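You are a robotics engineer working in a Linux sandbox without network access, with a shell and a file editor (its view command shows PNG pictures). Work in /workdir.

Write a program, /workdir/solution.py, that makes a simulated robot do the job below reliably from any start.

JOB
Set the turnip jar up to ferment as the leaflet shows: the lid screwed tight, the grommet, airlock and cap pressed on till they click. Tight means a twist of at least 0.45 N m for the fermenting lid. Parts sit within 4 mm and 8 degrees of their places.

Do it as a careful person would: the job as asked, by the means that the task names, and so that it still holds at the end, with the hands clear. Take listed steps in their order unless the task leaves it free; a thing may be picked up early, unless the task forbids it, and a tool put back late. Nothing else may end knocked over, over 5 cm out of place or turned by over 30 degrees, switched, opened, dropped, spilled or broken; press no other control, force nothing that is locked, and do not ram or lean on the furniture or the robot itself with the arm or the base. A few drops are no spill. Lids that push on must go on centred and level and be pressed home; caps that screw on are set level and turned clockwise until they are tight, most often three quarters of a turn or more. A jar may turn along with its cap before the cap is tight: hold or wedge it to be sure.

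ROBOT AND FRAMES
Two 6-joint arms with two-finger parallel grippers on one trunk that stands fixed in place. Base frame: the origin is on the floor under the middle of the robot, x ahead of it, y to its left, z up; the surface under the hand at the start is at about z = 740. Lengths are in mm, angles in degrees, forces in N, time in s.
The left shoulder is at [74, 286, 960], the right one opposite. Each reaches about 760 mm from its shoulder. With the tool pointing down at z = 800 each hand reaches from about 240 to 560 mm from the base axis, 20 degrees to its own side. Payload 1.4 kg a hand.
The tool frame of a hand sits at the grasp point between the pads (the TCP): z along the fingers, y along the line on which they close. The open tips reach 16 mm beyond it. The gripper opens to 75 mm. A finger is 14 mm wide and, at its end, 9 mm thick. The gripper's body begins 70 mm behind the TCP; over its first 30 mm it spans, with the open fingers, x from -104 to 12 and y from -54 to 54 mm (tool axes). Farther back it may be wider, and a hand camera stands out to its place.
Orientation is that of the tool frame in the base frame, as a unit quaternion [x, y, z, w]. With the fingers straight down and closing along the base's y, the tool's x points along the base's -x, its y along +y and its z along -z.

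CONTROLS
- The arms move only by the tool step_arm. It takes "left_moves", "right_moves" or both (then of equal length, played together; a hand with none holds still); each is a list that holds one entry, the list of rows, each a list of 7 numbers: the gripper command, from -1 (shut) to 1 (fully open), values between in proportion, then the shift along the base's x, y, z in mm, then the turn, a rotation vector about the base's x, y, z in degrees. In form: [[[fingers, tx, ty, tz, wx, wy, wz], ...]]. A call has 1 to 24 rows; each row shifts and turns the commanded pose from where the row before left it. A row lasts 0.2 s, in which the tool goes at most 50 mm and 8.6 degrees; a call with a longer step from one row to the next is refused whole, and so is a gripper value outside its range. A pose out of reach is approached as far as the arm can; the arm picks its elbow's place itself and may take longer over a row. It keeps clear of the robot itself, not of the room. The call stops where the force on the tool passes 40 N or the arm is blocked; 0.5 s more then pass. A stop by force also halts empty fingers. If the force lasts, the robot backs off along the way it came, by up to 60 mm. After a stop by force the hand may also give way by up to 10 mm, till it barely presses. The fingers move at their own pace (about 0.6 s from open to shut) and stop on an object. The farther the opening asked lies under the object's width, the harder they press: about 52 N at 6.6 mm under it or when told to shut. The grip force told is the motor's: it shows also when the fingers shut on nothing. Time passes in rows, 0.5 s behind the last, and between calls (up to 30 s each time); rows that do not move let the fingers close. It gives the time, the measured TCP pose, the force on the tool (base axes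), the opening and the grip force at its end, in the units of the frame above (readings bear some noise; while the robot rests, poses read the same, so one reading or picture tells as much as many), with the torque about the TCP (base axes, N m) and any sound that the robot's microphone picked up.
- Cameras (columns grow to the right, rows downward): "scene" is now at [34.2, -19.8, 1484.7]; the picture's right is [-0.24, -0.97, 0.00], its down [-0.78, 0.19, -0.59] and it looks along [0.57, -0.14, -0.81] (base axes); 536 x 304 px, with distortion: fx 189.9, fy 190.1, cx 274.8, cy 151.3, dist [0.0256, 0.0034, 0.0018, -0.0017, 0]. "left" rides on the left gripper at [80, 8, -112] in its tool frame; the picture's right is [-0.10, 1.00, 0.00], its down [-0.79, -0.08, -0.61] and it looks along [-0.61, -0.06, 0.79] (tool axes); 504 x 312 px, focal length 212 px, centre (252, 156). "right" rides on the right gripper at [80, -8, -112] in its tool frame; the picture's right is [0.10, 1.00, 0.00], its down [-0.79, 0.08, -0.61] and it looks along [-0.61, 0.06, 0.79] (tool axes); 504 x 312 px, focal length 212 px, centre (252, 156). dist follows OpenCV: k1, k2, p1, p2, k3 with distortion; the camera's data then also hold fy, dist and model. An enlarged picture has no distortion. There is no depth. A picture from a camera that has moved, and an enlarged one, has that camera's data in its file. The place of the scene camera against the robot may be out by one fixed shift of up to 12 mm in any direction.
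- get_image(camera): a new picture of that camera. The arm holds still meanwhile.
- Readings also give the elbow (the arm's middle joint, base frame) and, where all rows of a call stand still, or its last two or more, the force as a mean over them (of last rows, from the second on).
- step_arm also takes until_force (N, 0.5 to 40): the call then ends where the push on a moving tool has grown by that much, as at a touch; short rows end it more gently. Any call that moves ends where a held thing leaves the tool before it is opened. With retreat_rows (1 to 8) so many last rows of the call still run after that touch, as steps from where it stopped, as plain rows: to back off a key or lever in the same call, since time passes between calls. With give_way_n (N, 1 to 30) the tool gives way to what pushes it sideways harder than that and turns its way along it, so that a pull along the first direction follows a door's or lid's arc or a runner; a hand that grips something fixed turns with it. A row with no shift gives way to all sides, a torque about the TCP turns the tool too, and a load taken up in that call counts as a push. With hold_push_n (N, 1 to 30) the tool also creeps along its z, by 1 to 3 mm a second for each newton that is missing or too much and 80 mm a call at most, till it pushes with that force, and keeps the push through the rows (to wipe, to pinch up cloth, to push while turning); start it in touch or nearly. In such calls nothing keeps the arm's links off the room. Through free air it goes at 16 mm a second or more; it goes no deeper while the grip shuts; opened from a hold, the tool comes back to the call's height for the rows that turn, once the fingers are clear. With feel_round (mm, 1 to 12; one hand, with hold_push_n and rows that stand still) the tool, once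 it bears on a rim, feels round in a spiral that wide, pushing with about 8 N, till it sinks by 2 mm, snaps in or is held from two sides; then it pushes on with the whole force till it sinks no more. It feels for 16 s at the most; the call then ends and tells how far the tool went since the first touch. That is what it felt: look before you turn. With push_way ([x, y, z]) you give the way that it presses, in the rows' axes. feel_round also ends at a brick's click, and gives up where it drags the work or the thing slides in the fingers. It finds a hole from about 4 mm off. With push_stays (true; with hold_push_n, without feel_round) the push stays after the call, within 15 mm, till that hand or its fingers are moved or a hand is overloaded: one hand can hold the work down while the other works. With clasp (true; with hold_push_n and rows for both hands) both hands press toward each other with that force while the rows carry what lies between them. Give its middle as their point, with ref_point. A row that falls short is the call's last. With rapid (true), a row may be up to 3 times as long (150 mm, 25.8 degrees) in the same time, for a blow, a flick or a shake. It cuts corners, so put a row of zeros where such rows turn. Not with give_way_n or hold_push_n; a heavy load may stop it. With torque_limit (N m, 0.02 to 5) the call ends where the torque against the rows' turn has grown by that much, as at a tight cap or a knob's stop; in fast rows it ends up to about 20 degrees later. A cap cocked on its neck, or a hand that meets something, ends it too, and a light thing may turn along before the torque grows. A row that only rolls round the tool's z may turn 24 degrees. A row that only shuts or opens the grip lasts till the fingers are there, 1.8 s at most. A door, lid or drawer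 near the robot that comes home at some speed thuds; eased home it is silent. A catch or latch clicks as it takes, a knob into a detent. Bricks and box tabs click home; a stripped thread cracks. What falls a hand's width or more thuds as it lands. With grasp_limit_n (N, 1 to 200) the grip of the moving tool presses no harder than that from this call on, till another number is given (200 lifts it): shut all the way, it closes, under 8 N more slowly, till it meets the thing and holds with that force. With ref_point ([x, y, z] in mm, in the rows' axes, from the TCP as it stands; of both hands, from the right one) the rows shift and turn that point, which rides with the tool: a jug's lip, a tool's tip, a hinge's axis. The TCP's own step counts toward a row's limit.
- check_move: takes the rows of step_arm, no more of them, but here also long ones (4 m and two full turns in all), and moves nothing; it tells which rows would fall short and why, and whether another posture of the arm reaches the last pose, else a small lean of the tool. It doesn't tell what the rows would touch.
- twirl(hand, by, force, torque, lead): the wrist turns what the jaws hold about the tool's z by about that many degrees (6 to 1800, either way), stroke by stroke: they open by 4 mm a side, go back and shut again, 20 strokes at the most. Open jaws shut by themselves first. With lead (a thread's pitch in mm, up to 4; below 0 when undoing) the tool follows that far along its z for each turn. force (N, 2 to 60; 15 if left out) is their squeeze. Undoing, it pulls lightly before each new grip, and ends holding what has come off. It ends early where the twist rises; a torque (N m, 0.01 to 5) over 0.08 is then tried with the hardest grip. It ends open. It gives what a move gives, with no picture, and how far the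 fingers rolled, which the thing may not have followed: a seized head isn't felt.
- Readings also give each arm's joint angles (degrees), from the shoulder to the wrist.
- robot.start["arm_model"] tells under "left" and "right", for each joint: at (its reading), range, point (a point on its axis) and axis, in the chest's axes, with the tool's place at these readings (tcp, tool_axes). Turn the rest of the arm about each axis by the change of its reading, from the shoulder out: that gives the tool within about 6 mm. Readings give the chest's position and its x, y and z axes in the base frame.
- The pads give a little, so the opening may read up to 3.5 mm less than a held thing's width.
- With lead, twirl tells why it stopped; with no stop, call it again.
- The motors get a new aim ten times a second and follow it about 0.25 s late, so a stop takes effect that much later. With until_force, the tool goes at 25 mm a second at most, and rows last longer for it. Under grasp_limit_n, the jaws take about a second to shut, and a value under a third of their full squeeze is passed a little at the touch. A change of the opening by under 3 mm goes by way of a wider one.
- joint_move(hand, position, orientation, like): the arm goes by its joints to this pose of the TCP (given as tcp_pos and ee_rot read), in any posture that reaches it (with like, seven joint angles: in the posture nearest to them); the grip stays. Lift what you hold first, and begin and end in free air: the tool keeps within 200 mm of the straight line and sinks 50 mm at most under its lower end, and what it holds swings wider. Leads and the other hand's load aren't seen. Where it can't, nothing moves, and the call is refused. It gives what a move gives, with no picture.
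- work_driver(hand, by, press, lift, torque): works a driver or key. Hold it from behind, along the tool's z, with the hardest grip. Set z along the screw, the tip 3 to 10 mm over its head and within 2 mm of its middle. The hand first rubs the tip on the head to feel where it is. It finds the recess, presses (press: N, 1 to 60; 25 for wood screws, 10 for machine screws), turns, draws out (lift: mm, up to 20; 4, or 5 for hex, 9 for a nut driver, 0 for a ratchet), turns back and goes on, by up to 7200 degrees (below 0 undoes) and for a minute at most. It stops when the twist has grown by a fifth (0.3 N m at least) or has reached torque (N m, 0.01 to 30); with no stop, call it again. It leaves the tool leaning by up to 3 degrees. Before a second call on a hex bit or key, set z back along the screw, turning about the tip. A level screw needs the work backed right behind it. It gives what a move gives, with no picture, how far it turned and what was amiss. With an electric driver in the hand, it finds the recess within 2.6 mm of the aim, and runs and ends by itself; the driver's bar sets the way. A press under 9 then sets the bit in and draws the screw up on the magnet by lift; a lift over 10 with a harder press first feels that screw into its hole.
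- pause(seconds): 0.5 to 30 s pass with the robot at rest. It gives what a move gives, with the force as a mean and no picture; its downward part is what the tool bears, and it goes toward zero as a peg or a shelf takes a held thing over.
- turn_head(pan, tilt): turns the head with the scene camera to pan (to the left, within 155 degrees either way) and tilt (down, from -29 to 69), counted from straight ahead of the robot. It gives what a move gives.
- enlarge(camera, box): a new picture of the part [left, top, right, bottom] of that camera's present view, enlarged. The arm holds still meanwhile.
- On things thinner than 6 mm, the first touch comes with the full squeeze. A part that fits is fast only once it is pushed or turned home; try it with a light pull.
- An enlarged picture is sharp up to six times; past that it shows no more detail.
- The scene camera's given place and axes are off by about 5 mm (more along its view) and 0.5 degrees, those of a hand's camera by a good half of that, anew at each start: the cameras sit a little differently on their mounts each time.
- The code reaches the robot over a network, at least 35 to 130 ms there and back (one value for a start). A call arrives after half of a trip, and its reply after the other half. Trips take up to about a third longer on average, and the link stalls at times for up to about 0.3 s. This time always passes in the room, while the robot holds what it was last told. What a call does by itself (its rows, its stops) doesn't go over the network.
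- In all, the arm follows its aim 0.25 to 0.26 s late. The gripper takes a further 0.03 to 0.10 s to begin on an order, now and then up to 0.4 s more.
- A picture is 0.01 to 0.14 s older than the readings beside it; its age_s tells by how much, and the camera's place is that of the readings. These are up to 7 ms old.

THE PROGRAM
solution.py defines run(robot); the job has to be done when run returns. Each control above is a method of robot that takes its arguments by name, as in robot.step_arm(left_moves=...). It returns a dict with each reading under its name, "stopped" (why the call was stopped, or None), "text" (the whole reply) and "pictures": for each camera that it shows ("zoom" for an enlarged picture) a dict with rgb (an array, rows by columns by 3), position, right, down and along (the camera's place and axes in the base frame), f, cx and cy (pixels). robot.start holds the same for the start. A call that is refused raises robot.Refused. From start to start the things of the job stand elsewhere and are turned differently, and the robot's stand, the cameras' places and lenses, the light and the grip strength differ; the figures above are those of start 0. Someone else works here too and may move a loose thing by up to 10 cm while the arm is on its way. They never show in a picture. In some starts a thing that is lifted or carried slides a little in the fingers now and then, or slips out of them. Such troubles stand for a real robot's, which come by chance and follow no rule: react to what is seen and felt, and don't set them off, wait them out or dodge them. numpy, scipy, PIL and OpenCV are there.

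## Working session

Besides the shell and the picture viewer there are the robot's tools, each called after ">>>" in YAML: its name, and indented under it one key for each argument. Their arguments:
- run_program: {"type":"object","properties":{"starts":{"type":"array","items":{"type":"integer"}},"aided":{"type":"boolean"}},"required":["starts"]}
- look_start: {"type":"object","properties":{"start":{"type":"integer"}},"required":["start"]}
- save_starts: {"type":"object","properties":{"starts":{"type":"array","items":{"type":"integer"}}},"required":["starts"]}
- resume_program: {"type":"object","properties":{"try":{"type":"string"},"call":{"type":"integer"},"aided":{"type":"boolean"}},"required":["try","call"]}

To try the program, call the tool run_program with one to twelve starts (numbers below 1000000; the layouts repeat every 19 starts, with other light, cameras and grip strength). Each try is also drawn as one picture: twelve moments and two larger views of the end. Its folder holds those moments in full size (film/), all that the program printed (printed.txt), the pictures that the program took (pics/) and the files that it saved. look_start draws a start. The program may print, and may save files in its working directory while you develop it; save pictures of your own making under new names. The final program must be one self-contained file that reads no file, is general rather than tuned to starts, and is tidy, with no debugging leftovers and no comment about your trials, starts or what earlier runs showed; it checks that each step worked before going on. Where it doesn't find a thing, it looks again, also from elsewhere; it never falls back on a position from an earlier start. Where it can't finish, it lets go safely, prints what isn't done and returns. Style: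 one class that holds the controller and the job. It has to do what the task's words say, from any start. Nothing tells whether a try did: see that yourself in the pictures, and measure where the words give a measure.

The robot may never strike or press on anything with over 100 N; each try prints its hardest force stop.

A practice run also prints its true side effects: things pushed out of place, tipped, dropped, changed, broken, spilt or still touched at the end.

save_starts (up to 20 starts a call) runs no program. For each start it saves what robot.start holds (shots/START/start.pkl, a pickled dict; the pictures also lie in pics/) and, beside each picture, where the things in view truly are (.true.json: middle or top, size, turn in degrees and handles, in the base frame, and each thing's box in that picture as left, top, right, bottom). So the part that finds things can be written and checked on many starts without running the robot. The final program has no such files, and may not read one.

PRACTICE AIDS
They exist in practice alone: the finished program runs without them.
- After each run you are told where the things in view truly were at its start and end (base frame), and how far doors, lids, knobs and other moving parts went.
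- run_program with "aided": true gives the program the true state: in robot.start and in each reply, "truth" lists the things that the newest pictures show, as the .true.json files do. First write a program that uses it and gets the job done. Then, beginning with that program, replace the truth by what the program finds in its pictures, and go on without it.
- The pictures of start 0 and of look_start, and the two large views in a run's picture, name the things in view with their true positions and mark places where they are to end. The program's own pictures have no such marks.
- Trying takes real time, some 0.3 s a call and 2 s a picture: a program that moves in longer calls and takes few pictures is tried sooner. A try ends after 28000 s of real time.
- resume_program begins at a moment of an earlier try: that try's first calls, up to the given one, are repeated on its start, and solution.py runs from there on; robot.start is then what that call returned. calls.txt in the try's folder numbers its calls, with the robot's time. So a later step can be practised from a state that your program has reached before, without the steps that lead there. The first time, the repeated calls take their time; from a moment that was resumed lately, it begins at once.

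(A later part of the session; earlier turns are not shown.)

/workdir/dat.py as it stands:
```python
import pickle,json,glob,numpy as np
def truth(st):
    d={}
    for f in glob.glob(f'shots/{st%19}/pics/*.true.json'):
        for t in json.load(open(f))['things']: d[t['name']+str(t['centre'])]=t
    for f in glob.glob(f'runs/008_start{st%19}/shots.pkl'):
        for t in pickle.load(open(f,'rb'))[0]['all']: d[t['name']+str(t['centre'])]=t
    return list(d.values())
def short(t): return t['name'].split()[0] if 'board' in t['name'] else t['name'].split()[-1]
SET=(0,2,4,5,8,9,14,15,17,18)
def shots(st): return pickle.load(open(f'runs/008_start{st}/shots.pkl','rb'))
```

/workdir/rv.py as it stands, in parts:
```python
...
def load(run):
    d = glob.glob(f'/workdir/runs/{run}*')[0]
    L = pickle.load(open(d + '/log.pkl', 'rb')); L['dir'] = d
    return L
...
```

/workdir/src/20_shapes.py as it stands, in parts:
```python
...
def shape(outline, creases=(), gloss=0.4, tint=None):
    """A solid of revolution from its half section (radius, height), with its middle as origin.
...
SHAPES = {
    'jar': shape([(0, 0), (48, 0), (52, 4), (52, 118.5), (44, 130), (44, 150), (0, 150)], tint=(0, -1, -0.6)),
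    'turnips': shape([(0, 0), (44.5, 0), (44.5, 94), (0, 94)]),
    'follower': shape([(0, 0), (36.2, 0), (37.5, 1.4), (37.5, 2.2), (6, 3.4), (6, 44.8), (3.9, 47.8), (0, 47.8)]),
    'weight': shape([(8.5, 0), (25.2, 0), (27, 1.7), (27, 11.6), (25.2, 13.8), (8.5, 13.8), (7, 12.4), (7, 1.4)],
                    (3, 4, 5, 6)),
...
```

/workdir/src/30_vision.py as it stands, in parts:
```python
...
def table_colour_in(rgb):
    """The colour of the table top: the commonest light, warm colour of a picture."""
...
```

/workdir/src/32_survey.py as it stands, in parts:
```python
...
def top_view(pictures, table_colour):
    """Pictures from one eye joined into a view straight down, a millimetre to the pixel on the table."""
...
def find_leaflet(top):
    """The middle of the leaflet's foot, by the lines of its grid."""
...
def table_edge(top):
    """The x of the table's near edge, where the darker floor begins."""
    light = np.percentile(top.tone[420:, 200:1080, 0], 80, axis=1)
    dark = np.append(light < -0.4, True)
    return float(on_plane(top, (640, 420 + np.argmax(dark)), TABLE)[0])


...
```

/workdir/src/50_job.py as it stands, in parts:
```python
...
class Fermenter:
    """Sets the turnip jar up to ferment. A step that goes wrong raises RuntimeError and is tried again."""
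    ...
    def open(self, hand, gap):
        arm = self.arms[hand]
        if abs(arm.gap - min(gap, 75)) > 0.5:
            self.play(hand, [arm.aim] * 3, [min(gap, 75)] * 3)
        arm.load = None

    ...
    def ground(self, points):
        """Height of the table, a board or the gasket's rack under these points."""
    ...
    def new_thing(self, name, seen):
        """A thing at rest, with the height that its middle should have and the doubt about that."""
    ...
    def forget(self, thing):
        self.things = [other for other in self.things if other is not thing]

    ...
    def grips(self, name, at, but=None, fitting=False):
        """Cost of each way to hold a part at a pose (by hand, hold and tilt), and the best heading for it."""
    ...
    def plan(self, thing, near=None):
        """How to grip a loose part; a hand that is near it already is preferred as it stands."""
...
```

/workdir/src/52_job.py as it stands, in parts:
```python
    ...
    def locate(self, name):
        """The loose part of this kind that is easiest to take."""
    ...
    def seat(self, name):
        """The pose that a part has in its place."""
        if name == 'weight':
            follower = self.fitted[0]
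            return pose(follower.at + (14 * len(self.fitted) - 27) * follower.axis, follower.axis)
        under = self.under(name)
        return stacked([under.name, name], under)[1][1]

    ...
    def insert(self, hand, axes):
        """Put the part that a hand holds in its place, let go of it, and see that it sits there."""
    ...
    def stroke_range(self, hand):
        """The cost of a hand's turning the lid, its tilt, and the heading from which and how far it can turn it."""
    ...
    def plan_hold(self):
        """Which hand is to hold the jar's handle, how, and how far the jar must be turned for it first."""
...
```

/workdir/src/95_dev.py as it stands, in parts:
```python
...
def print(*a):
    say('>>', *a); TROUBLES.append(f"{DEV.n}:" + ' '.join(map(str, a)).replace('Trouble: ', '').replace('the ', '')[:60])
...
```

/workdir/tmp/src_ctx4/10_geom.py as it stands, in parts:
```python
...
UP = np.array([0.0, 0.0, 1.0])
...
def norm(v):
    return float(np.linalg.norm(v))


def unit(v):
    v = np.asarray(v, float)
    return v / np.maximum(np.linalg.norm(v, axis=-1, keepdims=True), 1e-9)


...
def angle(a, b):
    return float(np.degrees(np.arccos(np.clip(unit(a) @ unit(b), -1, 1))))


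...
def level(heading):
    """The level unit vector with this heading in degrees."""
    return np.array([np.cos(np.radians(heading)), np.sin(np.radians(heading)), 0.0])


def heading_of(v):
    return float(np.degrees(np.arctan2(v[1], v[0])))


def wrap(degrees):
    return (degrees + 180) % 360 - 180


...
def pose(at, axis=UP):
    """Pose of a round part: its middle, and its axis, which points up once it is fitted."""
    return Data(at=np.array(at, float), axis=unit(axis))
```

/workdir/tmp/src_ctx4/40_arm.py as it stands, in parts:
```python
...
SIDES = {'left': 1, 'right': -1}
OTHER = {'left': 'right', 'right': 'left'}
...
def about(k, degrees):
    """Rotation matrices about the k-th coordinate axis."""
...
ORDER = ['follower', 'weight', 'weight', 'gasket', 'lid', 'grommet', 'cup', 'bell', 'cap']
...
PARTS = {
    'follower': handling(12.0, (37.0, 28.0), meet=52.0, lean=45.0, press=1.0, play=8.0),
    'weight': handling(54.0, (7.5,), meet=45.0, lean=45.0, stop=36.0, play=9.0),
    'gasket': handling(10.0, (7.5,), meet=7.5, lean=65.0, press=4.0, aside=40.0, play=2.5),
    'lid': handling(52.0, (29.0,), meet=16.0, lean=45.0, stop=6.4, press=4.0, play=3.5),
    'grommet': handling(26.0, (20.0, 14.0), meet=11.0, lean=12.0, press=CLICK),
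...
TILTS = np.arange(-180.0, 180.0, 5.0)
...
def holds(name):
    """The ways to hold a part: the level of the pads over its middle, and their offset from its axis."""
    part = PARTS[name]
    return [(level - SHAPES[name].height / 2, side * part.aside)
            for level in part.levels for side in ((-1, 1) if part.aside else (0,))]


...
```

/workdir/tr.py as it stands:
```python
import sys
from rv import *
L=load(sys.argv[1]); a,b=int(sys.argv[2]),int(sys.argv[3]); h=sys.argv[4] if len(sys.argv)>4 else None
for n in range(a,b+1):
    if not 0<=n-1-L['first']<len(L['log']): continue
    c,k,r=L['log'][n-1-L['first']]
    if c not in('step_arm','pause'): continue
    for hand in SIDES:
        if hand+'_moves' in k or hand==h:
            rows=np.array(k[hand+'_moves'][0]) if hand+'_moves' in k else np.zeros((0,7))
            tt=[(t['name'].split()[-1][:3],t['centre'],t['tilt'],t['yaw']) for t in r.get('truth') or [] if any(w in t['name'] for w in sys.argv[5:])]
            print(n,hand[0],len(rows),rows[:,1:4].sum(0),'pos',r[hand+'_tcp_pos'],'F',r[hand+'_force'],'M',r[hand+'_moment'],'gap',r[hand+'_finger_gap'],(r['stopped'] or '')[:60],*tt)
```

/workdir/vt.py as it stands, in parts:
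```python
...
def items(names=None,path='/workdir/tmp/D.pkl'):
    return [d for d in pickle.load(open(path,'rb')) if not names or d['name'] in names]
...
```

View /workdir/tmp/a.png

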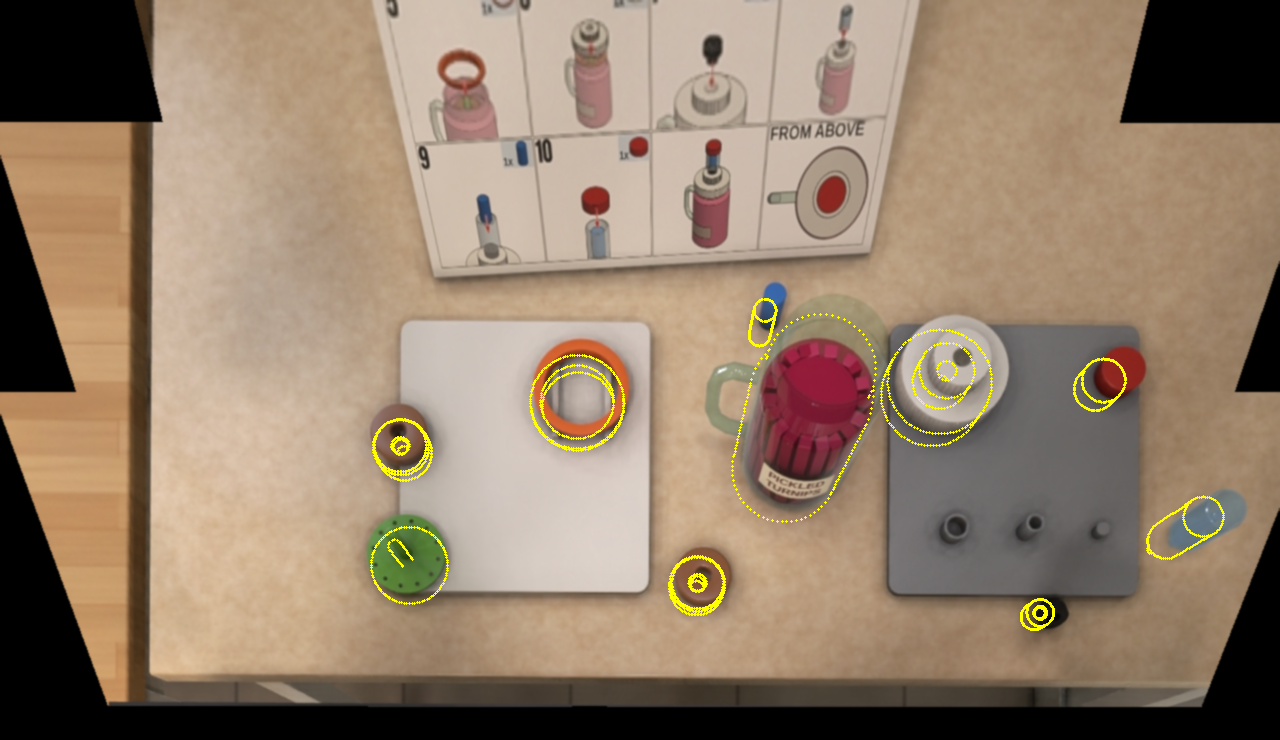

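```bash
cd /workdir && awk '/step 5 grommet/{c++} c>=3' runs/023_start6/dev.txt | cut -c1-200 | sed -n 1,135p
```

```text
[325] --- step 5 grommet 610s cpu76
[335] survey gro cup bel_T165 cap jar [408.2  10.  816.1] 93.0
[338] inspect grommet sc0.83/1.00 [ 379.7 -105.1  758.5] T0.0 err[-1.3 -1.1  0.5] T0 y-91
[338] pick grommet hd20 right [9.3 0. ] tilt40 cost-1.1 to hd40 
[342] inspect grommet sc0.87/1.00 [ 378.5 -105.4  758.6] T0.0 err[-2.5 -1.4  0.6] T0 y-91
[347] load sc0.92/0.73 n1 gap 24.9 [ 5.1  0.2 15. ] phi40 [ 377.2 -107.5  795.6] T0.9 err[-2.8 -3.5  0.6] T1 y-91
[347] onward right [9.3 0. ] tilt40 cost0.2 to hd40 
[349] sight lid sc0.87/1.00 [410.5   8.6 896.3] T0.6 err[-0.5 -3.4  1.3] T0 y-165
[352] load sc0.92/0.72 n1 gap 24.9 [ 4.6  0.1 15.5] phi40 [413.6   9.6 934. ] T0.2 err[-0.4 -2.4  1. ] T1 y-72
[353] refit lid sc0.78/0.91 [409.6   9.5 896.3] T0.8 err[-1.4 -2.5  1.3] T0 y-165 
[355] enter True [-0.3 -0.7  2.8] 11.0
[356]   lean 3.0  [-1.1 -0.7  0.7] [-1.0, -0.9, 1.9] [408.6   8.9 915.1] T0.6 err[-1.4 -3.1  0.1] T1 y-71
[357]   lean 6.0  [-1.2 -1.1 -0.1] [-1.2, -0.6, 5.4] [408.5   8.5 914.2] T0.4 err[-1.5 -2.5 -0.8] T1 y-71
[358]   lean 9.0  [-1.8 -1.5 -0.7] [-0.8, -0.5, 8.1] [407.9   8.  913.6] T0.1 err[-2.1 -3.  -0.4] T1 y-72
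[359]   lean 12.0  [-2.7 -2.6 -2.4] [-1.3, -1.5, 11.1] [406.9   6.9 911.9] T0.2 err[-3.1 -4.1 -2.1] T1 y-72
[360]   lean 15.0  [-3.2 -2.8 -3.2] [-0.7, -2.1, 14.6] [406.4   6.8 911.1] T0.5 err[-3.6 -4.2 -2.9] T0 y-72
[361]   lean 18.0  [-3.4 -3.1 -3.6] [-0.8, -1.2, 16.8] [406.    6.3 910.6] T0.9 err[-4.  -5.7 -3.4] T0 y-72
[362] STOPPED stopped in row 9 (right hand): the arm was blocked (hand on something outside); the commanded pose is now the measured one
[362]   lean 21.0  [-0.7 -0.8 -0.2] [0.0, -0.4, 4.0] [408.9   8.9 914.1] T0.8 err[-1.1 -3.1  0.1] T0 y-72
[363] STOPPED stopped in row 12 (right hand): the arm was blocked (hand on something outside); the commanded pose is now the measured one
[363]   lean 24.0  [-1.3 -1.3 -1. ] [-1.6, -0.8, 5.6] [408.2   8.2 913.3] T0.9 err[-1.8 -3.8 -0.7] T0 y-72
[364] STOPPED stopped in row 10 (right hand): the arm was blocked (hand on something outside); the commanded pose is now the measured one
[364]   lean 26.0  [-1.  -1.  -0.8] [-1.0, 0.3, 4.7] [408.4   8.4 913.4] T1.3 err[-1.6 -3.6 -0.6] T0 y-72
[371]   lean 3.0  [-2.6 -2.4 -4.4] [-0.3, -0.4, 2.4] [409.8   9.3 913.6] T0.1 err[-0.2 -2.7 -1.4] T0 y-70
[372] HEARD snap
[372]   lean 6.0  [-2.9 -2.8 -6.2] [1.0, 0.1, 4.6] [409.5   8.9 911.8] T0.1 err[-0.5 -3.1 -2.2] T0 y-70
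[376] refit lid sc0.85/0.35 [409.7  10.2 896.6] T0.9 err[-0.3 -1.8  1.6] T0 y-165 
[376] confirm grommet sc0.91/0.82 off [ 0.2 -0.2  0.2] [409.9  10.  914.8] T0.9 err[-0.1 -2.   0.8] T0 y-70 high sc0.37/0.84 [-0.1 -0.5  5. ]
[376] --- step 6 cup 708s cpu81
[385] survey cup bel_T165 cap jar [409.7  10.2 815.6] 93.0
[388] inspect cup sc0.82/1.00 [ 610.1 -286.8  778.4] T1.6 err[ 3.1 -3.8 -3.6] T0 y-83
[388] pick cup hd-0 right [5.9 0. ] tilt30 cost-1.5 to hd40 
[392] inspect cup sc0.76/1.00 [ 608.  -287.4  779.9] T1.5 err[ 1.  -4.4 -2.1] T0 y-83
[397] load sc0.83/0.63 n1 gap 34.9 [ 7.8  0.1 13.5] phi33 [ 601.  -288.6  803.2] T3.0 err[ 1.  -5.6 -0.8] T2 y-83
[397] onward right [5.9 0. ] tilt35 cost0.8 to hd40 
[400] sight lid sc0.87/0.77 [409.8  11.1 896. ] T0.9 err[-0.2 -0.9  1. ] T0 y-165
[403] load sc0.86/0.62 n1 gap 34.9 [ 7.2  0.1 13.8] phi33 [412.3   9.7 968.3] T0.3 err[ 2.3 -1.3  0.3] T1 y-43
[404] refit lid sc0.77/0.67 [410.8   9.5 895.9] T0.7 err[ 0.8 -2.5  0.9] T0 y-165 
[408] enter True [ 0.4  0.1 13.4] 19.0
[409] HEARD snap, pop
[409]   lean 3.0  [ 0.   0.3 -0.5] [-1.4, -1.3, 1.5] [410.9   9.8 940.1] T0.2 err[ 0.9 -1.2  0.1] T1 y-43
[413] refit lid sc0.59/0.40 [409.6  10.  896. ] T0.5 err[-0.4 -2.   1. ] T0 y-165 
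[413] confirm cup sc0.83/0.96 off [ 2.5  1.3 -0.8] [412.1  11.2 939.9] T0.9 err[ 2.1 -0.8 -1.1] T0 y-44 high sc0.36/0.92 [1.7 0.4 5.3]
[413] --- step 7 bell 770s cpu86
[422] survey bel_T165 cap jar [409.6  10.  815.1] 93.0
[423] vantage right [ 341.  -242.2  818.4]
[424] hollow -0.19 end [-0. -0.  1.] at 40
[424] inspect bell sc0.69/1.00 [ 316.6 -252.4  757. ] T0.0 err[-2.4 -2.4 -0. ] T0 y129
[427] inspect bell sc0.72/1.00 [ 316.7 -252.6  756.9] T0.0 err[-2.3 -2.6 -0.1] T0 y129
[427] pick bell hd30 right [13.  0.] tilt30 cost-1.4 to hd40 
[431] inspect bell sc0.74/1.00 [ 316.2 -252.6  757.2] T0.0 err[-2.8 -2.6  0.2] T0 y129
[436] load sc0.70/0.68 n1 gap 19.8 [ 6.   0.7 20.4] phi31 [ 312.7 -251.7  795.3] T2.9 err[-1.3 -1.7  0.3] T2 y136
[436] onward right [13.  0.] tilt30 cost0.2 to hd40 
[438] sight lid sc0.73/0.77 [410.9  11.4 895.4] T0.3 err[ 0.9 -0.6  0.4] T0 y-165
[441] load sc0.66/0.69 n1 gap 19.8 [ 6.3  0.8 19.5] phi32 [411.7  10.2 998.6] T3.8 err[ 1.7 -1.8  0.6] T1 y145
[442] refit cup sc0.83/0.87 [412.5  11.2 939.6] T0.8 err[ 2.5 -0.8 -1.4] T0 y-44 
[450] refit cup sc0.82/0.82 [413.4  11.8 939. ] T0.9 err[ 3.4 -0.2 -2. ] T0 y-43 
[450] confirm bell sc0.56/1.00 off [-0.3  0.1  6.3] [413.1  11.8 951.6] T0.9 err[ 2.1 -0.2 -0.4] T0 y146 high sc0.19/1.00 [-0.2  0.1 25.9]
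[450] --- step 8 cap 836s cpu91
[459] survey cap jar [410.9  11.4 814.5] 93.0
[462] inspect cap sc0.81/1.00 [ 446.  -340.1  748.5] T12.9 err[-2.  -5.1 -3.5] T13 y-151
[462] pick cap hd-90 right [0.5 0. ] tilt25 cost-0.6 to hd40 
[466] inspect cap sc0.80/1.00 [ 445.2 -340.6  749.8] T13.3 err[-2.8 -5.6 -2.2] T13 y-151
[471] load sc0.61/0.65 n1 gap 41.0 [ 0.4 -0.4  7.3] phi26 [ 438.6 -340.7  782.4] T14.9 err[-2.4 -6.7 -1.6] T14 y-151
[471] onward right [0.5 0. ] tilt25 cost0.3 to hd40 
[474] sight lid sc0.83/0.84 [408.2  11.  895.2] T1.1 err[-1.8 -1.   0.2] T0 y-165
[477] load sc0.52/0.45 n6 gap 41.0 [ 2.1 -1.5  3.8] phi28 [411.1   6.2 987.7] T5.6 err[ 0.1 -6.8  2.7] T1 y-22
[478] refit cup sc0.74/0.68 [412.3   9.8 939.5] T1.5 err[ 2.3 -2.2 -1.5] T0 y-43 
[481]   lean 3.0 2.5 [ 1.6 -0.7 -0. ] [1.2, -1.2, 3.1] [413.7   8.4 984.7] T1.3 err[-1.3 -5.6  1.7] T6 y-22
[482]   lean 3.0 4.5 [ 1.8 -1.1  0.9] [-1.6, -2.6, 2.1] [414.    8.  984.6] T1.8 err[-2.  -6.   1.6] T6 y-22
[482] enter False [ 1.8 -1.1 15.8] 12.0
[483]   lean 3.0  [ 3.4  2.2 15.5] [-1.3, -0.7, 5.9] [415.6  11.4 984.2] T3.6 err[-1.4 -5.6  1.2] T8 y-22
[484]   lean 6.0  [ 3.   2.6 14.7] [-3.1, -2.9, 8.0] [415.3  11.8 983.5] T4.0 err[-1.7 -6.2  0.5] T8 y-22
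[485]   lean 9.0  [ 3.8  1.9 13.9] [-3.0, -3.6, 10.1] [416.1  11.1 982.7] T3.9 err[-0.9 -7.9 -0.3] T8 y-21
[486]   lean 12.0  [ 3.4  1.2 13.1] [-2.7, -2.1, 14.1] [415.7  10.4 981.9] T3.6 err[-1.3 -7.6 -1.1] T8 y-21
[487]   lean 15.0  [ 3.4  1.2 12.2] [-3.0, -1.7, 17.2] [415.7  10.4 981. ] T3.5 err[-2.3 -8.6 -2. ] T8 y-21
[488]   lean 18.0  [3.8 0.3 9.9] [-1.6, -1.2, 20.7] [416.1   9.4 978.6] T3.2 err[-2.9 -9.6 -3.4] T6 y-21
[489]   lean 21.0  [4.5 0.1 3.8] [-2.6, -1.3, 21.7] [416.7   9.2 972.6] T2.4 err[-3.3 -9.8 -9.4] T6 y-20
[490]   lean 24.0  [ 4.6 -1.   2.9] [-0.7, -0.5, 23.9] [416.9   8.1 971.6] T2.7 err[ -3.1 -10.9  -9.4] T5 y-20
[491]   lean 26.0  [ 6.  -1.8  1.4] [-1.7, -0.6, 24.4] [418.3   7.2 970.2] T2.7 err[ -3.7 -11.8 -10.8] T6 y-19
[493] HEARD thud
[495] refit cup sc0.89/0.19 [410.6  11.3 939.5] T1.9 err[ 0.6 -0.7 -1.5] T0 y-39 
[495] RAISE confirm RuntimeError('the cap has not gone home') sc0.00/1.00
[495] >> Trouble: the cap has not gone home
[498] --- step 8 cap 933s cpu96
[507] survey cap_T90 jar [408.2  11.  814.3] 93.0
[510] inspect cap sc0.81/1.00 [ 697.1 -362.4  761.1] T90.3 err[ 3.1 -3.4  0.1] T90 y-85
[510] pick cap hd6 right [0.5 0. ] tilt-40 cost3.9 to hd-57 
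[514] inspect cap sc0.76/1.00 [ 695.  -365.   761.1] T90.1 err[ 1.  -6.   0.1] T90 y-85
[519] load sc1.00/0.70 n1 gap 40.9 [-3.1 -0.1  9.7] phi-40 [ 689.8 -363.2  781.1] T88.4 err[ 0.8 -6.2  1.1] T88 y-84
[519] onward right [0.5 0. ] tilt-40 cost5.4 to hd-57 
[522] sight lid sc0.74/0.34 [407.   10.4 895.6] T1.2 err[-3.  -1.6  0.6] T0 y-165
[525] load sc0.99/0.71 n1 gap 40.9 [-2.  -0.1 10.4] phi-40 [409.6   9.  996.2] T1.7 err[ 0.6 -5.   1.2] T2 y-112
[526] refit cup sc0.00/0.00 [409.3  10.8 939.9] T1.9 err[-0.7 -1.2 -1.1] T0 y-39 
[526] RAISE step RuntimeError('the cup is not where it was seen') sc0.00/0.00
[526] >> Trouble: the cup is not where it was seen
[528] --- step 8 cap 984s cpu101
[538] survey  jar [407.   10.4 814.7] 93.0
[538] onward right [0.5 0. ] tilt-40 cost5.3 to hd-57 
[541] sight lid sc0.76/0.34 [406.7  10.4 895.5] T1.2 err[-3.3 -1.6  0.5] T0 y-165
[544] load sc0.99/0.70 n1 gap 40.9 [-2.  -0.4 10.4] phi-41 [409.    8.8 987.8] T1.0 err[ 0.  -5.2  1.8] T1 y-112
[545] refit cup sc0.00/0.00 [409.   10.8 939.8] T1.9 err[-1.  -1.2 -1.2] T0 y-39 
[545] RAISE step RuntimeError('the cup is not where it was seen') sc0.00/0.00
[545] >> Trouble: the cup is not where it was seen
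[547] --- step 8 cap 1010s cpu103
[557] survey  jar [406.7  10.4 814.6] 93.0
[557] onward right [0.5 0. ] tilt-40 cost5.5 to hd-57 
[560] sight lid sc0.81/0.36 [406.8  10.5 895.4] T1.2 err[-3.2 -1.5  0.4] T0 y-165
[563] load sc0.99/0.70 n1 gap 40.9 [-1.9 -0.4 10.5] phi-40 [409.1   9.6 990.3] T2.2 err[-0.9 -4.4  1.3] T1 y-112
[564] refit cup sc0.00/0.00 [409.1  10.9 939.8] T1.9 err[-0.9 -1.1 -1.2] T0 y-39 
[564] RAISE step RuntimeError('the cup is not where it was seen') sc0.00/0.00
[564] >> Trouble: the cup is not where it was seen
[566] --- step 8 cap 1037s cpu105
[576] survey  jar [406.8  10.5 814.5] 93.0
[576] onward right [0.5 0. ] tilt-40 cost5.4 to hd-57 
[579] sight lid sc0.79/0.34 [406.8  10.3 895.1] T1.2 err[-3.2 -1.7  0.1] T0 y-165
[582] load sc0.99/0.70 n1 gap 40.9 [-2.3 -0.4 10.5] phi-40 [408.6   9.6 988.7] T2.5 err[-0.4 -4.4  1.7] T1 y-112
[583] refit cup sc0.00/0.00 [409.1  10.6 939.4] T1.9 err[-0.9 -1.4 -1.6] T0 y-39 
[583] RAISE step RuntimeError('the cup is not where it was seen') sc0.00/0.00
[583] >> Trouble: the cup is not where it was seen
[585] --- step 8 cap 1064s cpu107
[595] survey  jar [406.8  10.3 814.1] 93.0
[595] onward right [0.5 0. ] tilt-40 cost5.3 to hd-57 
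[598] sight lid sc0.74/0.33 [407.2  10.5 895.2] T1.1 err[-2.8 -1.5  0.2] T0 y-165
[601] load sc0.99/0.70 n1 gap 40.9 [-1.9 -0.3 10.3] phi-40 [410.    9.5 988.8] T1.1 err[-0.  -3.5  1.8] T1 y-112
[602] refit cup sc0.00/0.00 [409.5  10.9 939.5] T1.9 err[-0.5 -1.1 -1.5] T0 y-39 
[602] RAISE step RuntimeError('the cup is not where it was seen') sc0.00/0.00
[602] >> Trouble: the cup is not where it was seen
[604] --- step 8 cap 1091s cpu110
[614] survey  jar [407.2  10.5 814.3] 93.0
[614] onward right [0.5 0. ] tilt-40 cost5.4 to hd-57 
[617] sight lid sc0.82/0.34 [406.8  10.4 895. ] T1.3 err[-3.2 -1.6 -0. ] T0 y-165
[620] load sc0.99/0.70 n1 gap 40.9 [-2.2 -0.3 10.6] phi-40 [409.1   9.  988.7] T1.9 err[ 0.1 -5.   1.7] T1 y-113
[621] refit cup sc0.00/0.00 [409.1  10.8 939.3] T1.9 err[-0.9 -1.2 -1.7] T0 y-39 
[621] RAISE step RuntimeError('the cup is not where it was seen') sc0.00/0.00
```

```bash
cd /workdir && python - <<'E'
from rv import *
L=load('023_start6')
print(L['log'][408][2]['text'][:700]); print(L['log'][408][2].keys())
E
ls tmp/*.py; python tr.py 023_start6 404 413 right grommet cup | cut -c1-250
```

```text
time_s: 764.3
left_tcp_pos: [293.1, 372.0, 1102.5]
left_ee_rot: [-0.091, 0.948, 0.029, 0.304]
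left_force: [0.1, 0.6, -0.1]
left_moment: [-0.01, 0.01, -0.01]
left_finger_gap: 44.1
left_grip_force: 0.1
left_joint angles: [-19.2, -22.6, 0.0, 98.0, 69.2, 85.2, -6.7]
left_elbow: [-19.2, 273.7, 1202.6]
right_tcp_pos: [414.8, 7.8, 952.7]
right_ee_rot: [-0.353, 0.897, 0.088, 0.252]
right_force: [-1.4, -1.3, 1.5]
right_moment: [0.02, -0.03, -0.05]
right_finger_gap: 34.9
right_grip_force: 53.9
right_joint angles: [41.2, 25.1, 0.0, 82.7, 41.2, 90.2, -1.9]
right_elbow: [159.7, -212.0, 1203.0]
right joints allow a turn about the tool's z of: [120.0, -120.0]
chest position: [-0.0, 0.1, 959.9]
chest axes: 
dict_keys(['stopped', 'text', 'time_s', 'left_tcp_pos', 'left_ee_rot', 'left_force', 'left_moment', 'left_finger_gap', 'left_grip_force', 'left_joint angles', 'left_elbow', 'right_tcp_pos', 'right_ee_rot', 'right_force', 'right_moment', 'right_finger_gap', 'right_grip_force', 'right_joint angles', 'right_elbow', "right joints allow a turn about the tool's z of", 'chest position', 'chest axes', 'head pan, tilt', 'heard', 'stops so far', 'truth', 'pictures'])
tmp/b1.py
tmp/b2.py
tmp/b3.py
tmp/b4.py
tmp/e1.py
tmp/e2.py
tmp/e3.py
tmp/f1.py
tmp/j1.py
tmp/mk.py
tmp/s1.py
tmp/s3.py
tmp/s4.py
tmp/v1.py
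tmp/v2.py
tmp/v3.py
tmp/v4.py
405 r 12 [-1.4 -0.2 -4.8] pos [415.0, 6.0, 973.2] F [2.0, 2.3, 1.0] M [-0.02, 0.0, -0.02] gap 34.9  ('gro', [410.0, 12.0, 914.0], 0, -70.0) ('cup', [409.0, 10.0, 960.0], 1, -43.0)
406 r 11 [-0.4  1.4  3. ] pos [414.7, 7.7, 981.8] F [0.1, 0.1, 0.1] M [0.02, 0.04, 0.01] gap 34.9  ('gro', [410.0, 12.0, 914.0], 0, -70.0) ('cup', [409.0, 12.0, 969.0], 2, -43.0)
407 r 12 [-0.1 -0.3 -5.6] pos [416.1, 8.2, 974.1] F [0.6, 0.9, -0.3] M [-0.01, -0.01, 0.01] gap 34.9  ('gro', [410.0, 12.0, 914.0], 0, -70.0) ('cup', [410.0, 12.0, 961.0], 1, -43.0)
408 r 12 [ -1.4  -0.7 -10.9] pos [415.1, 7.6, 966.5] F [1.3, 0.2, 0.2] M [0.0, -0.01, 0.0] gap 34.9  ('gro', [410.0, 12.0, 914.0], 0, -70.0) ('cup', [410.0, 11.0, 954.0], 1, -43.0)
409 r 9 [ -8.   -7.  -25.2] pos [414.8, 7.8, 952.7] F [-1.4, -1.3, 1.5] M [0.02, -0.03, -0.05] gap 34.9  ('gro', [410.0, 12.0, 914.0], 1, -70.0) ('cup', [410.0, 11.0, 940.0], 1, -43.0)
410 r 6 [ 8.   7.1 15.8] pos [415.2, 8.2, 956.0] F [-2.1, -1.8, -0.4] M [-0.01, -0.02, 0.04] gap 34.9  ('gro', [410.0, 12.0, 917.0], 1, -70.0) ('cup', [410.0, 11.0, 943.0], 1, -43.0)
411 r 3 [0. 0. 0.] pos [415.5, 7.9, 956.0] F [-2.1, -1.9, -0.5] M [0.0, -0.02, 0.0] gap 50.1  ('gro', [410.0, 12.0, 915.0], 0, -71.0) ('cup', [410.0, 12.0, 941.0], 0, -44.0)
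412 r 11 [-0.5 -0.4 54. ] pos [414.6, 7.3, 1008.6] F [-3.8, -2.7, -2.7] M [0.05, -0.04, 0.01] gap 50.1  ('gro', [410.0, 12.0, 915.0], 0, -71.0) ('cup', [410.0, 12.0, 941.0], 0, -44.0)
```

```bash
cd /workdir && python - <<'E'
from rv import *
L=load('023_start6')
print(L['log'][408][2]['text'][700:]); print(L['log'][408][2]['stops so far'],repr(L['log'][408][2]['heard']))
E
cat > pt.py <<'E'
"""planner on the true layouts"""
import sys, time, glob, pickle
exec(''.join(open(f).read() for f in sorted(glob.glob('/workdir/src/[1-5]*.py'))))
from dat import *
np.set_printoptions(precision=1, suppress=True, linewidth=200)
def hd(axes): return heading_of(-axes[:, 0] + axes[:, 2])
def make(st):
    start=pickle.load(open(f'shots/{st}/start.pkl','rb'))
    b=Fermenter(Data(start=start)); T=truth(st); by={short(t):t for t in T}
    b.boards=[Data(at=np.array([*by[n]['centre'][:2],740.]),axes=about(2,wrap(2*(by[n]['yaw']-90))/2)) for n in('white','grey')]
    b.rack=b.boards[0].at+b.boards[0].axes@[55,-55,0]
    try: b.leaflet,b.edge=pickle.load(open('tmp/furn.pkl','rb'))[st]
    except Exception: b.leaflet,b.edge=None,230.
    j=by['jar']; b.jar=b.new_thing('jar',pose(np.array(j['centre'])+21.5*level(j['yaw']))); b.handle=j['yaw']+180
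    for t in T:
        if short(t) in PARTS and all(norm(o.at-t['centre'])>5 for o in b.things):
            axis=np.array(t['axis']) if 'axis' in t else about(2,t['yaw'])@about(1,t['tilt'])@UP
            if 0<t['tilt']<30:
                g=np.array([level(h) for h in range(0,360,10)]); d=b.ground(t['centre']+g*SHAPES[short(t)].radius*0.95); down=-unit(((d-d.mean())@g)); axis=unit(UP+np.tan(np.radians(t['tilt']))*down)
            b.things.append(b.new_thing(short(t),pose(t['centre'],axis))); b.things[-1].sure=True
    return b
def txt(r): return f'{r.hand[0]} {r.hold[0]:.0f} t{r.tilt:.0f} c{r.cost:.1f}'+(f' STOP({angle(r.stopover.axis,UP):.0f})' if r.stopover else '')
if __name__=='__main__':
  for st in [int(a) for a in sys.argv[1].split(',')]:
    b=make(st); out=''
    for k,n in enumerate(ORDER):
        if k==5:
            try: h=b.plan_hold(); out+=f' | HOLD {h.hand[0]} by{h.by} c{h.cost:.1f} span{b.stroke_range(OTHER[h.hand]).span:.0f}'
            except RuntimeError as e: out+=' | NO HOLD'
        if any(t.name==n for t in b.things):
            t=b.locate(n)
            try: p=b.plan(t); out+=f' | {n[:3]} '+txt(p) if p.cost>3 or p.stopover or not 0<=p.tilt else ''
            except RuntimeError as e: out+=f' | {n[:3]} NONE {t.at} T{angle(t.axis,UP):.0f}'
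            b.forget(t)
        s=b.seat(n); b.fitted.append(Data(name=n,at=s.at,axis=UP))
    print(st,b.jar.at[:2],out,flush=True)
E
python - <<'E'
import glob,pickle,json
exec(''.join(open(f).read() for f in sorted(glob.glob('/workdir/src/[1-5]*.py'))))
import sys; sys.path.insert(0,'/workdir')
from dat import *
print(truth(4))
F={}
for st in SET:
    S=shots(st); col=table_colour_in(S[2]['rgb']); top=top_view([S[i] for i in (2,1,3,5,4,6,7)],col)
    F[st]=(find_leaflet(top),table_edge(top))
pickle.dump(F,open('/workdir/tmp/furn.pkl','wb'))
E
```

```text
[[1.0, 0.0, 0.0], [0.0, 1.0, 0.0], [0.0, 0.0, 1.0]]
head pan, tilt: [0.1, 60.0]
heard: snap, pop
stops so far: 3
3 'snap, pop'
[{'name': 'turnip jar', 'centre': [580.0, -63.0, 815.0], 'size': [147.0, 104.0, 150.0], 'yaw': -151.0, 'tilt': 0, 'foot_top_z': [740.0, 890.0]}, {'name': 'pickle follower', 'centre': [424.0, 5.0, 768.0], 'size': [75.0, 75.0, 48.0], 'yaw': 157.0, 'tilt': 7, 'foot_top_z': [738.0, 798.0]}, {'name': 'stoneware weight', 'centre': [471.0, 290.0, 753.0], 'size': [54.0, 54.0, 14.0], 'yaw': 128.0, 'tilt': 15, 'foot_top_z': [737.0, 769.0]}, {'name': 'stoneware weight', 'centre': [482.0, 105.0, 755.0], 'size': [54.0, 54.0, 14.0], 'yaw': 101.0, 'tilt': 0, 'foot_top_z': [748.0, 762.0]}, {'name': 'jar gasket', 'centre': [590.0, 109.0, 761.0], 'size': [90.0, 90.0, 10.0], 'yaw': -89.0, 'tilt': 0, 'foot_top_z': [756.0, 766.0]}, {'name': 'airlock bell', 'centre': [369.0, -266.0, 751.0], 'size': [21.0, 21.0, 34.0], 'yaw': 87.0, 'tilt': 90, 'foot_top_z': [736.0, 766.0]}, {'name': 'fermenting lid', 'centre': [571.0, -266.0, 766.0], 'size': [100.0, 100.0, 36.0], 'yaw': 3.0, 'tilt': 0, 'foot_top_z': [748.0, 784.0]}, {'name': 'lid grommet', 'centre': [378.0, -320.0, 750.0], 'size': [26.0, 26.0, 21.0], 'yaw': -98.0,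 'tilt': 0, 'foot_top_z': [740.0, 761.0]}, {'name': 'airlock cup', 'centre': [444.0, -209.0, 782.0], 'size': [36.0, 36.0, 68.0], 'yaw': -38.0, 'tilt': 0, 'foot_top_z': [748.0, 816.0]}, {'name': 'airlock cap', 'centre': [540.0, -465.0, 747.0], 'size': [42.0, 42.0, 14.0], 'yaw': -172.0, 'tilt': 0, 'foot_top_z': [740.0, 754.0]}, {'name': 'white fermenting board', 'centre': [534.0, 163.0, 748.0], 'size': [240.0, 260.0, 16.0], 'yaw': -89.0, 'tilt': 0, 'foot_top_z': [740.0, 756.0], 'box': [236, 116, 354, 215]}, {'name': 'grey fermenting board', 'centre': [525.0, -288.0, 754.0], 'size': [240.0, 260.0, 28.0], 'yaw': -90.0, 'tilt': 0, 'foot_top_z': [740.0, 768.0]}]
```

```bash
cd /workdir && (python pt.py 0,1,2,3,4,5,6,7,8,9 > tmp/o1 &  python pt.py 10,11,12,13,14,15,16,17,18 > tmp/o2; wait); cat tmp/o1 tmp/o2
```

```text
0 [549.5  17. ]  | HOLD r by0 c0.5 span100
1 [500.6  71.5]  | HOLD r by0 c0.6 span110
2 [469.4   6.8]  | HOLD l by0 c0.5 span110
3 [478.7  27. ]  | HOLD r by90 c4.0 span110
4 [561.2 -73.4]  | HOLD r by140 c4.8 span70 | bel r 13 t60 c3.8
5 [338.7  98.6]  | HOLD r by0 c0.6 span110
6 [410.4  10.8]  | HOLD l by0 c0.5 span110
7 [505.6  51.7]  | HOLD l by0 c0.1 span100
8 [618.5  12. ]  | HOLD l by0 c0.5 span60 | cap r 0 t50 c3.4
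9 [433.4  16.5]  | wei l 1 t-5 c3.8 | HOLD l by0 c0.7 span110 | gro NONE [360. -40. 750.] T180 | bel l 13 t55 c4.5
10 [428.5 -82.8]  | HOLD r by120 c4.3 span110
11 [454.8  89.7]  | HOLD r by80 c3.8 span110
12 [475.9 -40. ]  | HOLD l by0 c1.3 span110
13 [486.    8.5]  | HOLD l by0 c0.7 span110
14 [467.4  91.3]  | HOLD r by80 c3.7 span110 | bel r 13 t55 c3.5
15 [ 427.6 -144.2]  | HOLD l by0 c0.5 span110
16 [500.2  -9.2]  | HOLD r by0 c0.0 span110
17 [439.6 -75.8]  | HOLD l by0 c1.1 span110 | bel NONE [ 681. -396.  750.] T90
18 [409.5 -28. ]  | HOLD r by110 c4.2 span110 | gro r 9 t-15 c5.1
```

```bash
cd /workdir && cat > tmp/p2.py <<'E'
import sys; sys.path.insert(0,'/workdir')
from pt import *
b=make(2); vars(b).update(pickle.load(open('runs/023_start2/state_130.pkl','rb')))
for t in b.things: print(t.name,t.at,t.axis)
print(b.jar.at,b.handle,b.leaflet.at,heading_of(b.leaflet.axes[:,0]),b.edge,[ (x.at,heading_of(x.axes[:,0])) for x in b.boards], [(h,a.parked) for h,a in b.arms.items()])
def show(b,t):
    g=b.grips(t.name,t,t)
    for h in range(2):
        for k in range(g.cost.shape[1]):
            print(list(SIDES)[h],holds(t.name)[k],' '.join(f'{TILTS[i]:.0f}:{g.cost[h,k,i]:.1f}@{g.heading[h,k,i]:.0f}' for i in range(len(TILTS)) if np.isfinite(g.cost[h,k,i])))
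t=[t for t in b.things if t.name=='weight'][0]; show(b,t)
b=make(2); t=[t for t in b.things if t.name=='weight' and t.at[0]>570][0]; print(t.at,b.leaflet.at); show(b,t)
b=make(9); t=[t for t in b.things if t.name=='grommet'][0]; b.things=[x for x in b.things if x.name in ('grommet','cup','bell','cap')]; print(t.at,b.jar.at,b.edge); show(b,t)
b=make(17); t=[t for t in b.things if t.name=='bell'][0]; print(t.at,t.axis,b.leaflet.at,b.boards[1].at); show(b,t)
E
python tmp/p2.py
```

```text
weight [581.8 -11.1 747.4] [0. 0. 1.]
gasket [533.6 215.2 760.9] [-0. -0.  1.]
lid [ 478.2 -260.8  765.9] [-0.  0.  1.]
grommet [ 469.8 -355.6  750.6] [0. 0. 1.]
cup [ 609.6 -259.7  774. ] [-0.1  0.   1. ]
bell [ 333.3 -368.1  757. ] [-0. -0.  1.]
cap [343.8 -38.3 747. ] [-0. -0.  1.]
[471.5   5.9 817.8] 95.0 [662.5 138.5 740. ] 0.0 264.50000000000006 [(array([480., 273., 740.]), -1.7142857142857144), (array([ 474. , -205.5,  740. ]), 0.42857142857142855)] [('left', True), ('right', True)]
left (np.float64(0.5999999999999996), 0.0) 
right (np.float64(0.5999999999999996), 0.0) 
[584. -22. 747.] [685.5 137.  740. ]
left (np.float64(0.5999999999999996), 0.0) 
right (np.float64(0.5999999999999996), 0.0) -30:6.4@-90 30:4.9@70 35:3.1@70 40:2.8@70 45:2.4@80
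[360. -40. 750.] [433.4  16.5 815. ] 216.50000000000006
left (np.float64(9.35), 0.0) 
left (np.float64(3.3499999999999996), 0.0) -145:3.1@150 -140:1.9@160 -135:1.8@170 145:3.3@-30 150:2.5@-50 155:2.2@-50 170:4.4@-90
right (np.float64(9.35), 0.0) 
right (np.float64(3.3499999999999996), 0.0) -145:2.3@150 -140:0.9@140 -135:1.1@140 145:3.0@50 150:2.6@40 155:2.1@40 160:1.8@30 165:1.5@30 170:3.0@30 175:4.2@20
[ 681. -396.  750.] [-0.1 -1.   0. ] [746. -80. 740.] [ 526. -305.  740.]
left (np.float64(13.0), 0.0) 
left (np.float64(0.0), 0.0) 
right (np.float64(13.0), 0.0) 
right (np.float64(0.0), 0.0) 
```

```bash
cd /workdir && python tr.py 023_start9 154 161 left weight follower | cut -c1-290; sed -n '/^\[15[5-9]\]/p;/^\[160\]/p' runs/023_start9/dev.txt | cut -c1-200; python rv.py 023_start9 155 156 176 177
```

```text
154 l 14 [2.5 0.  8.5] pos [437.3, 4.6, 925.8] F [1.9, -1.9, -0.6] M [0.03, 0.01, -0.01] gap 52.1  ('fol', [433.0, 15.0, 862.0], 0, -48.0) ('wei', [433.0, 15.0, 907.0], 1, -106.0) ('wei', [297.0, 61.0, 747.0], 0, -176.0)
157 l 13 [-1.6 -1.2 -7.1] pos [436.1, 3.8, 919.1] F [-1.3, 1.0, -2.5] M [-0.05, -0.03, -0.01] gap 52.1  ('fol', [433.0, 15.0, 862.0], 0, -48.0) ('wei', [433.0, 16.0, 901.0], 1, -105.0) ('wei', [297.0, 61.0, 747.0], 0, -176.0)
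158 l 13 [ -0.4  -0.4 -13.4] pos [437.0, 3.2, 913.0] F [1.7, -0.8, -1.1] M [-0.01, 0.01, 0.01] gap 52.1  ('fol', [433.0, 15.0, 862.0], 0, -48.0) ('wei', [434.0, 15.0, 895.0], 2, -106.0) ('wei', [297.0, 61.0, 747.0], 0, -176.0)
159 l 22 [-3.2  2.  -4.9] pos [434.0, 4.8, 910.9] F [-1.3, 0.1, -0.3] M [-0.01, -0.01, 0.0] gap 52.0  ('fol', [433.0, 15.0, 862.0], 0, -48.0) ('wei', [431.0, 17.0, 893.0], 0, -106.0) ('wei', [297.0, 61.0, 747.0], 0, -176.0)
160 l 22 [-0.  0. -2.] pos [434.7, 4.7, 910.6] F [0.1, 0.4, 0.2] M [0.02, -0.04, 0.0] gap 52.0  ('fol', [433.0, 15.0, 862.0], 0, -48.0) ('wei', [431.0, 16.0, 893.0], 1, -106.0) ('wei', [297.0, 61.0, 747.0], 0, -176.0)
161 l 6 [ 2.2 -0.7 11.7] pos [433.8, 5.0, 912.9] F [-1.9, 2.1, -2.8] M [-0.03, 0.01, -0.04] gap 52.0  ('fol', [433.0, 15.0, 862.0], 0, -48.0) ('wei', [430.0, 16.0, 895.0], 1, -106.0) ('wei', [297.0, 61.0, 747.0], 0, -176.0)
[155] load sc0.75/0.92 n1 gap 52.1 [10.3 -0.2 12.2] phi12 [433.9  10.3 909.5] T1.9 err[ 0.9 -4.7  2.5] T1 y-106
[156] refit follower sc0.94/0.60 [432.2   9.6 866.4] T1.7 err[-0.8 -5.4  4.4] T0 y-48 [-0.  -0.8]
[159]   lean 3.0 2.5 [-1.7  1.4 -1. ] [-1.3, 0.1, -0.3] [430.4  10.7 894.8] T1.3 err[-0.6 -6.3  1.8] T0 y-106
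[160]   lean 3.0 4.5 [-1.   1.3  0.7] [0.1, 0.4, 0.2] [431.2  10.6 894.3] T1.5 err[ 0.2 -5.4  1.3] T1 y-106
[160] enter False [-1.   1.3 40.9] 45.0
[160] RAISE step RuntimeError('the weight does not go in') sc0.94/0.60
[160] >> Trouble: the weight does not go in
```

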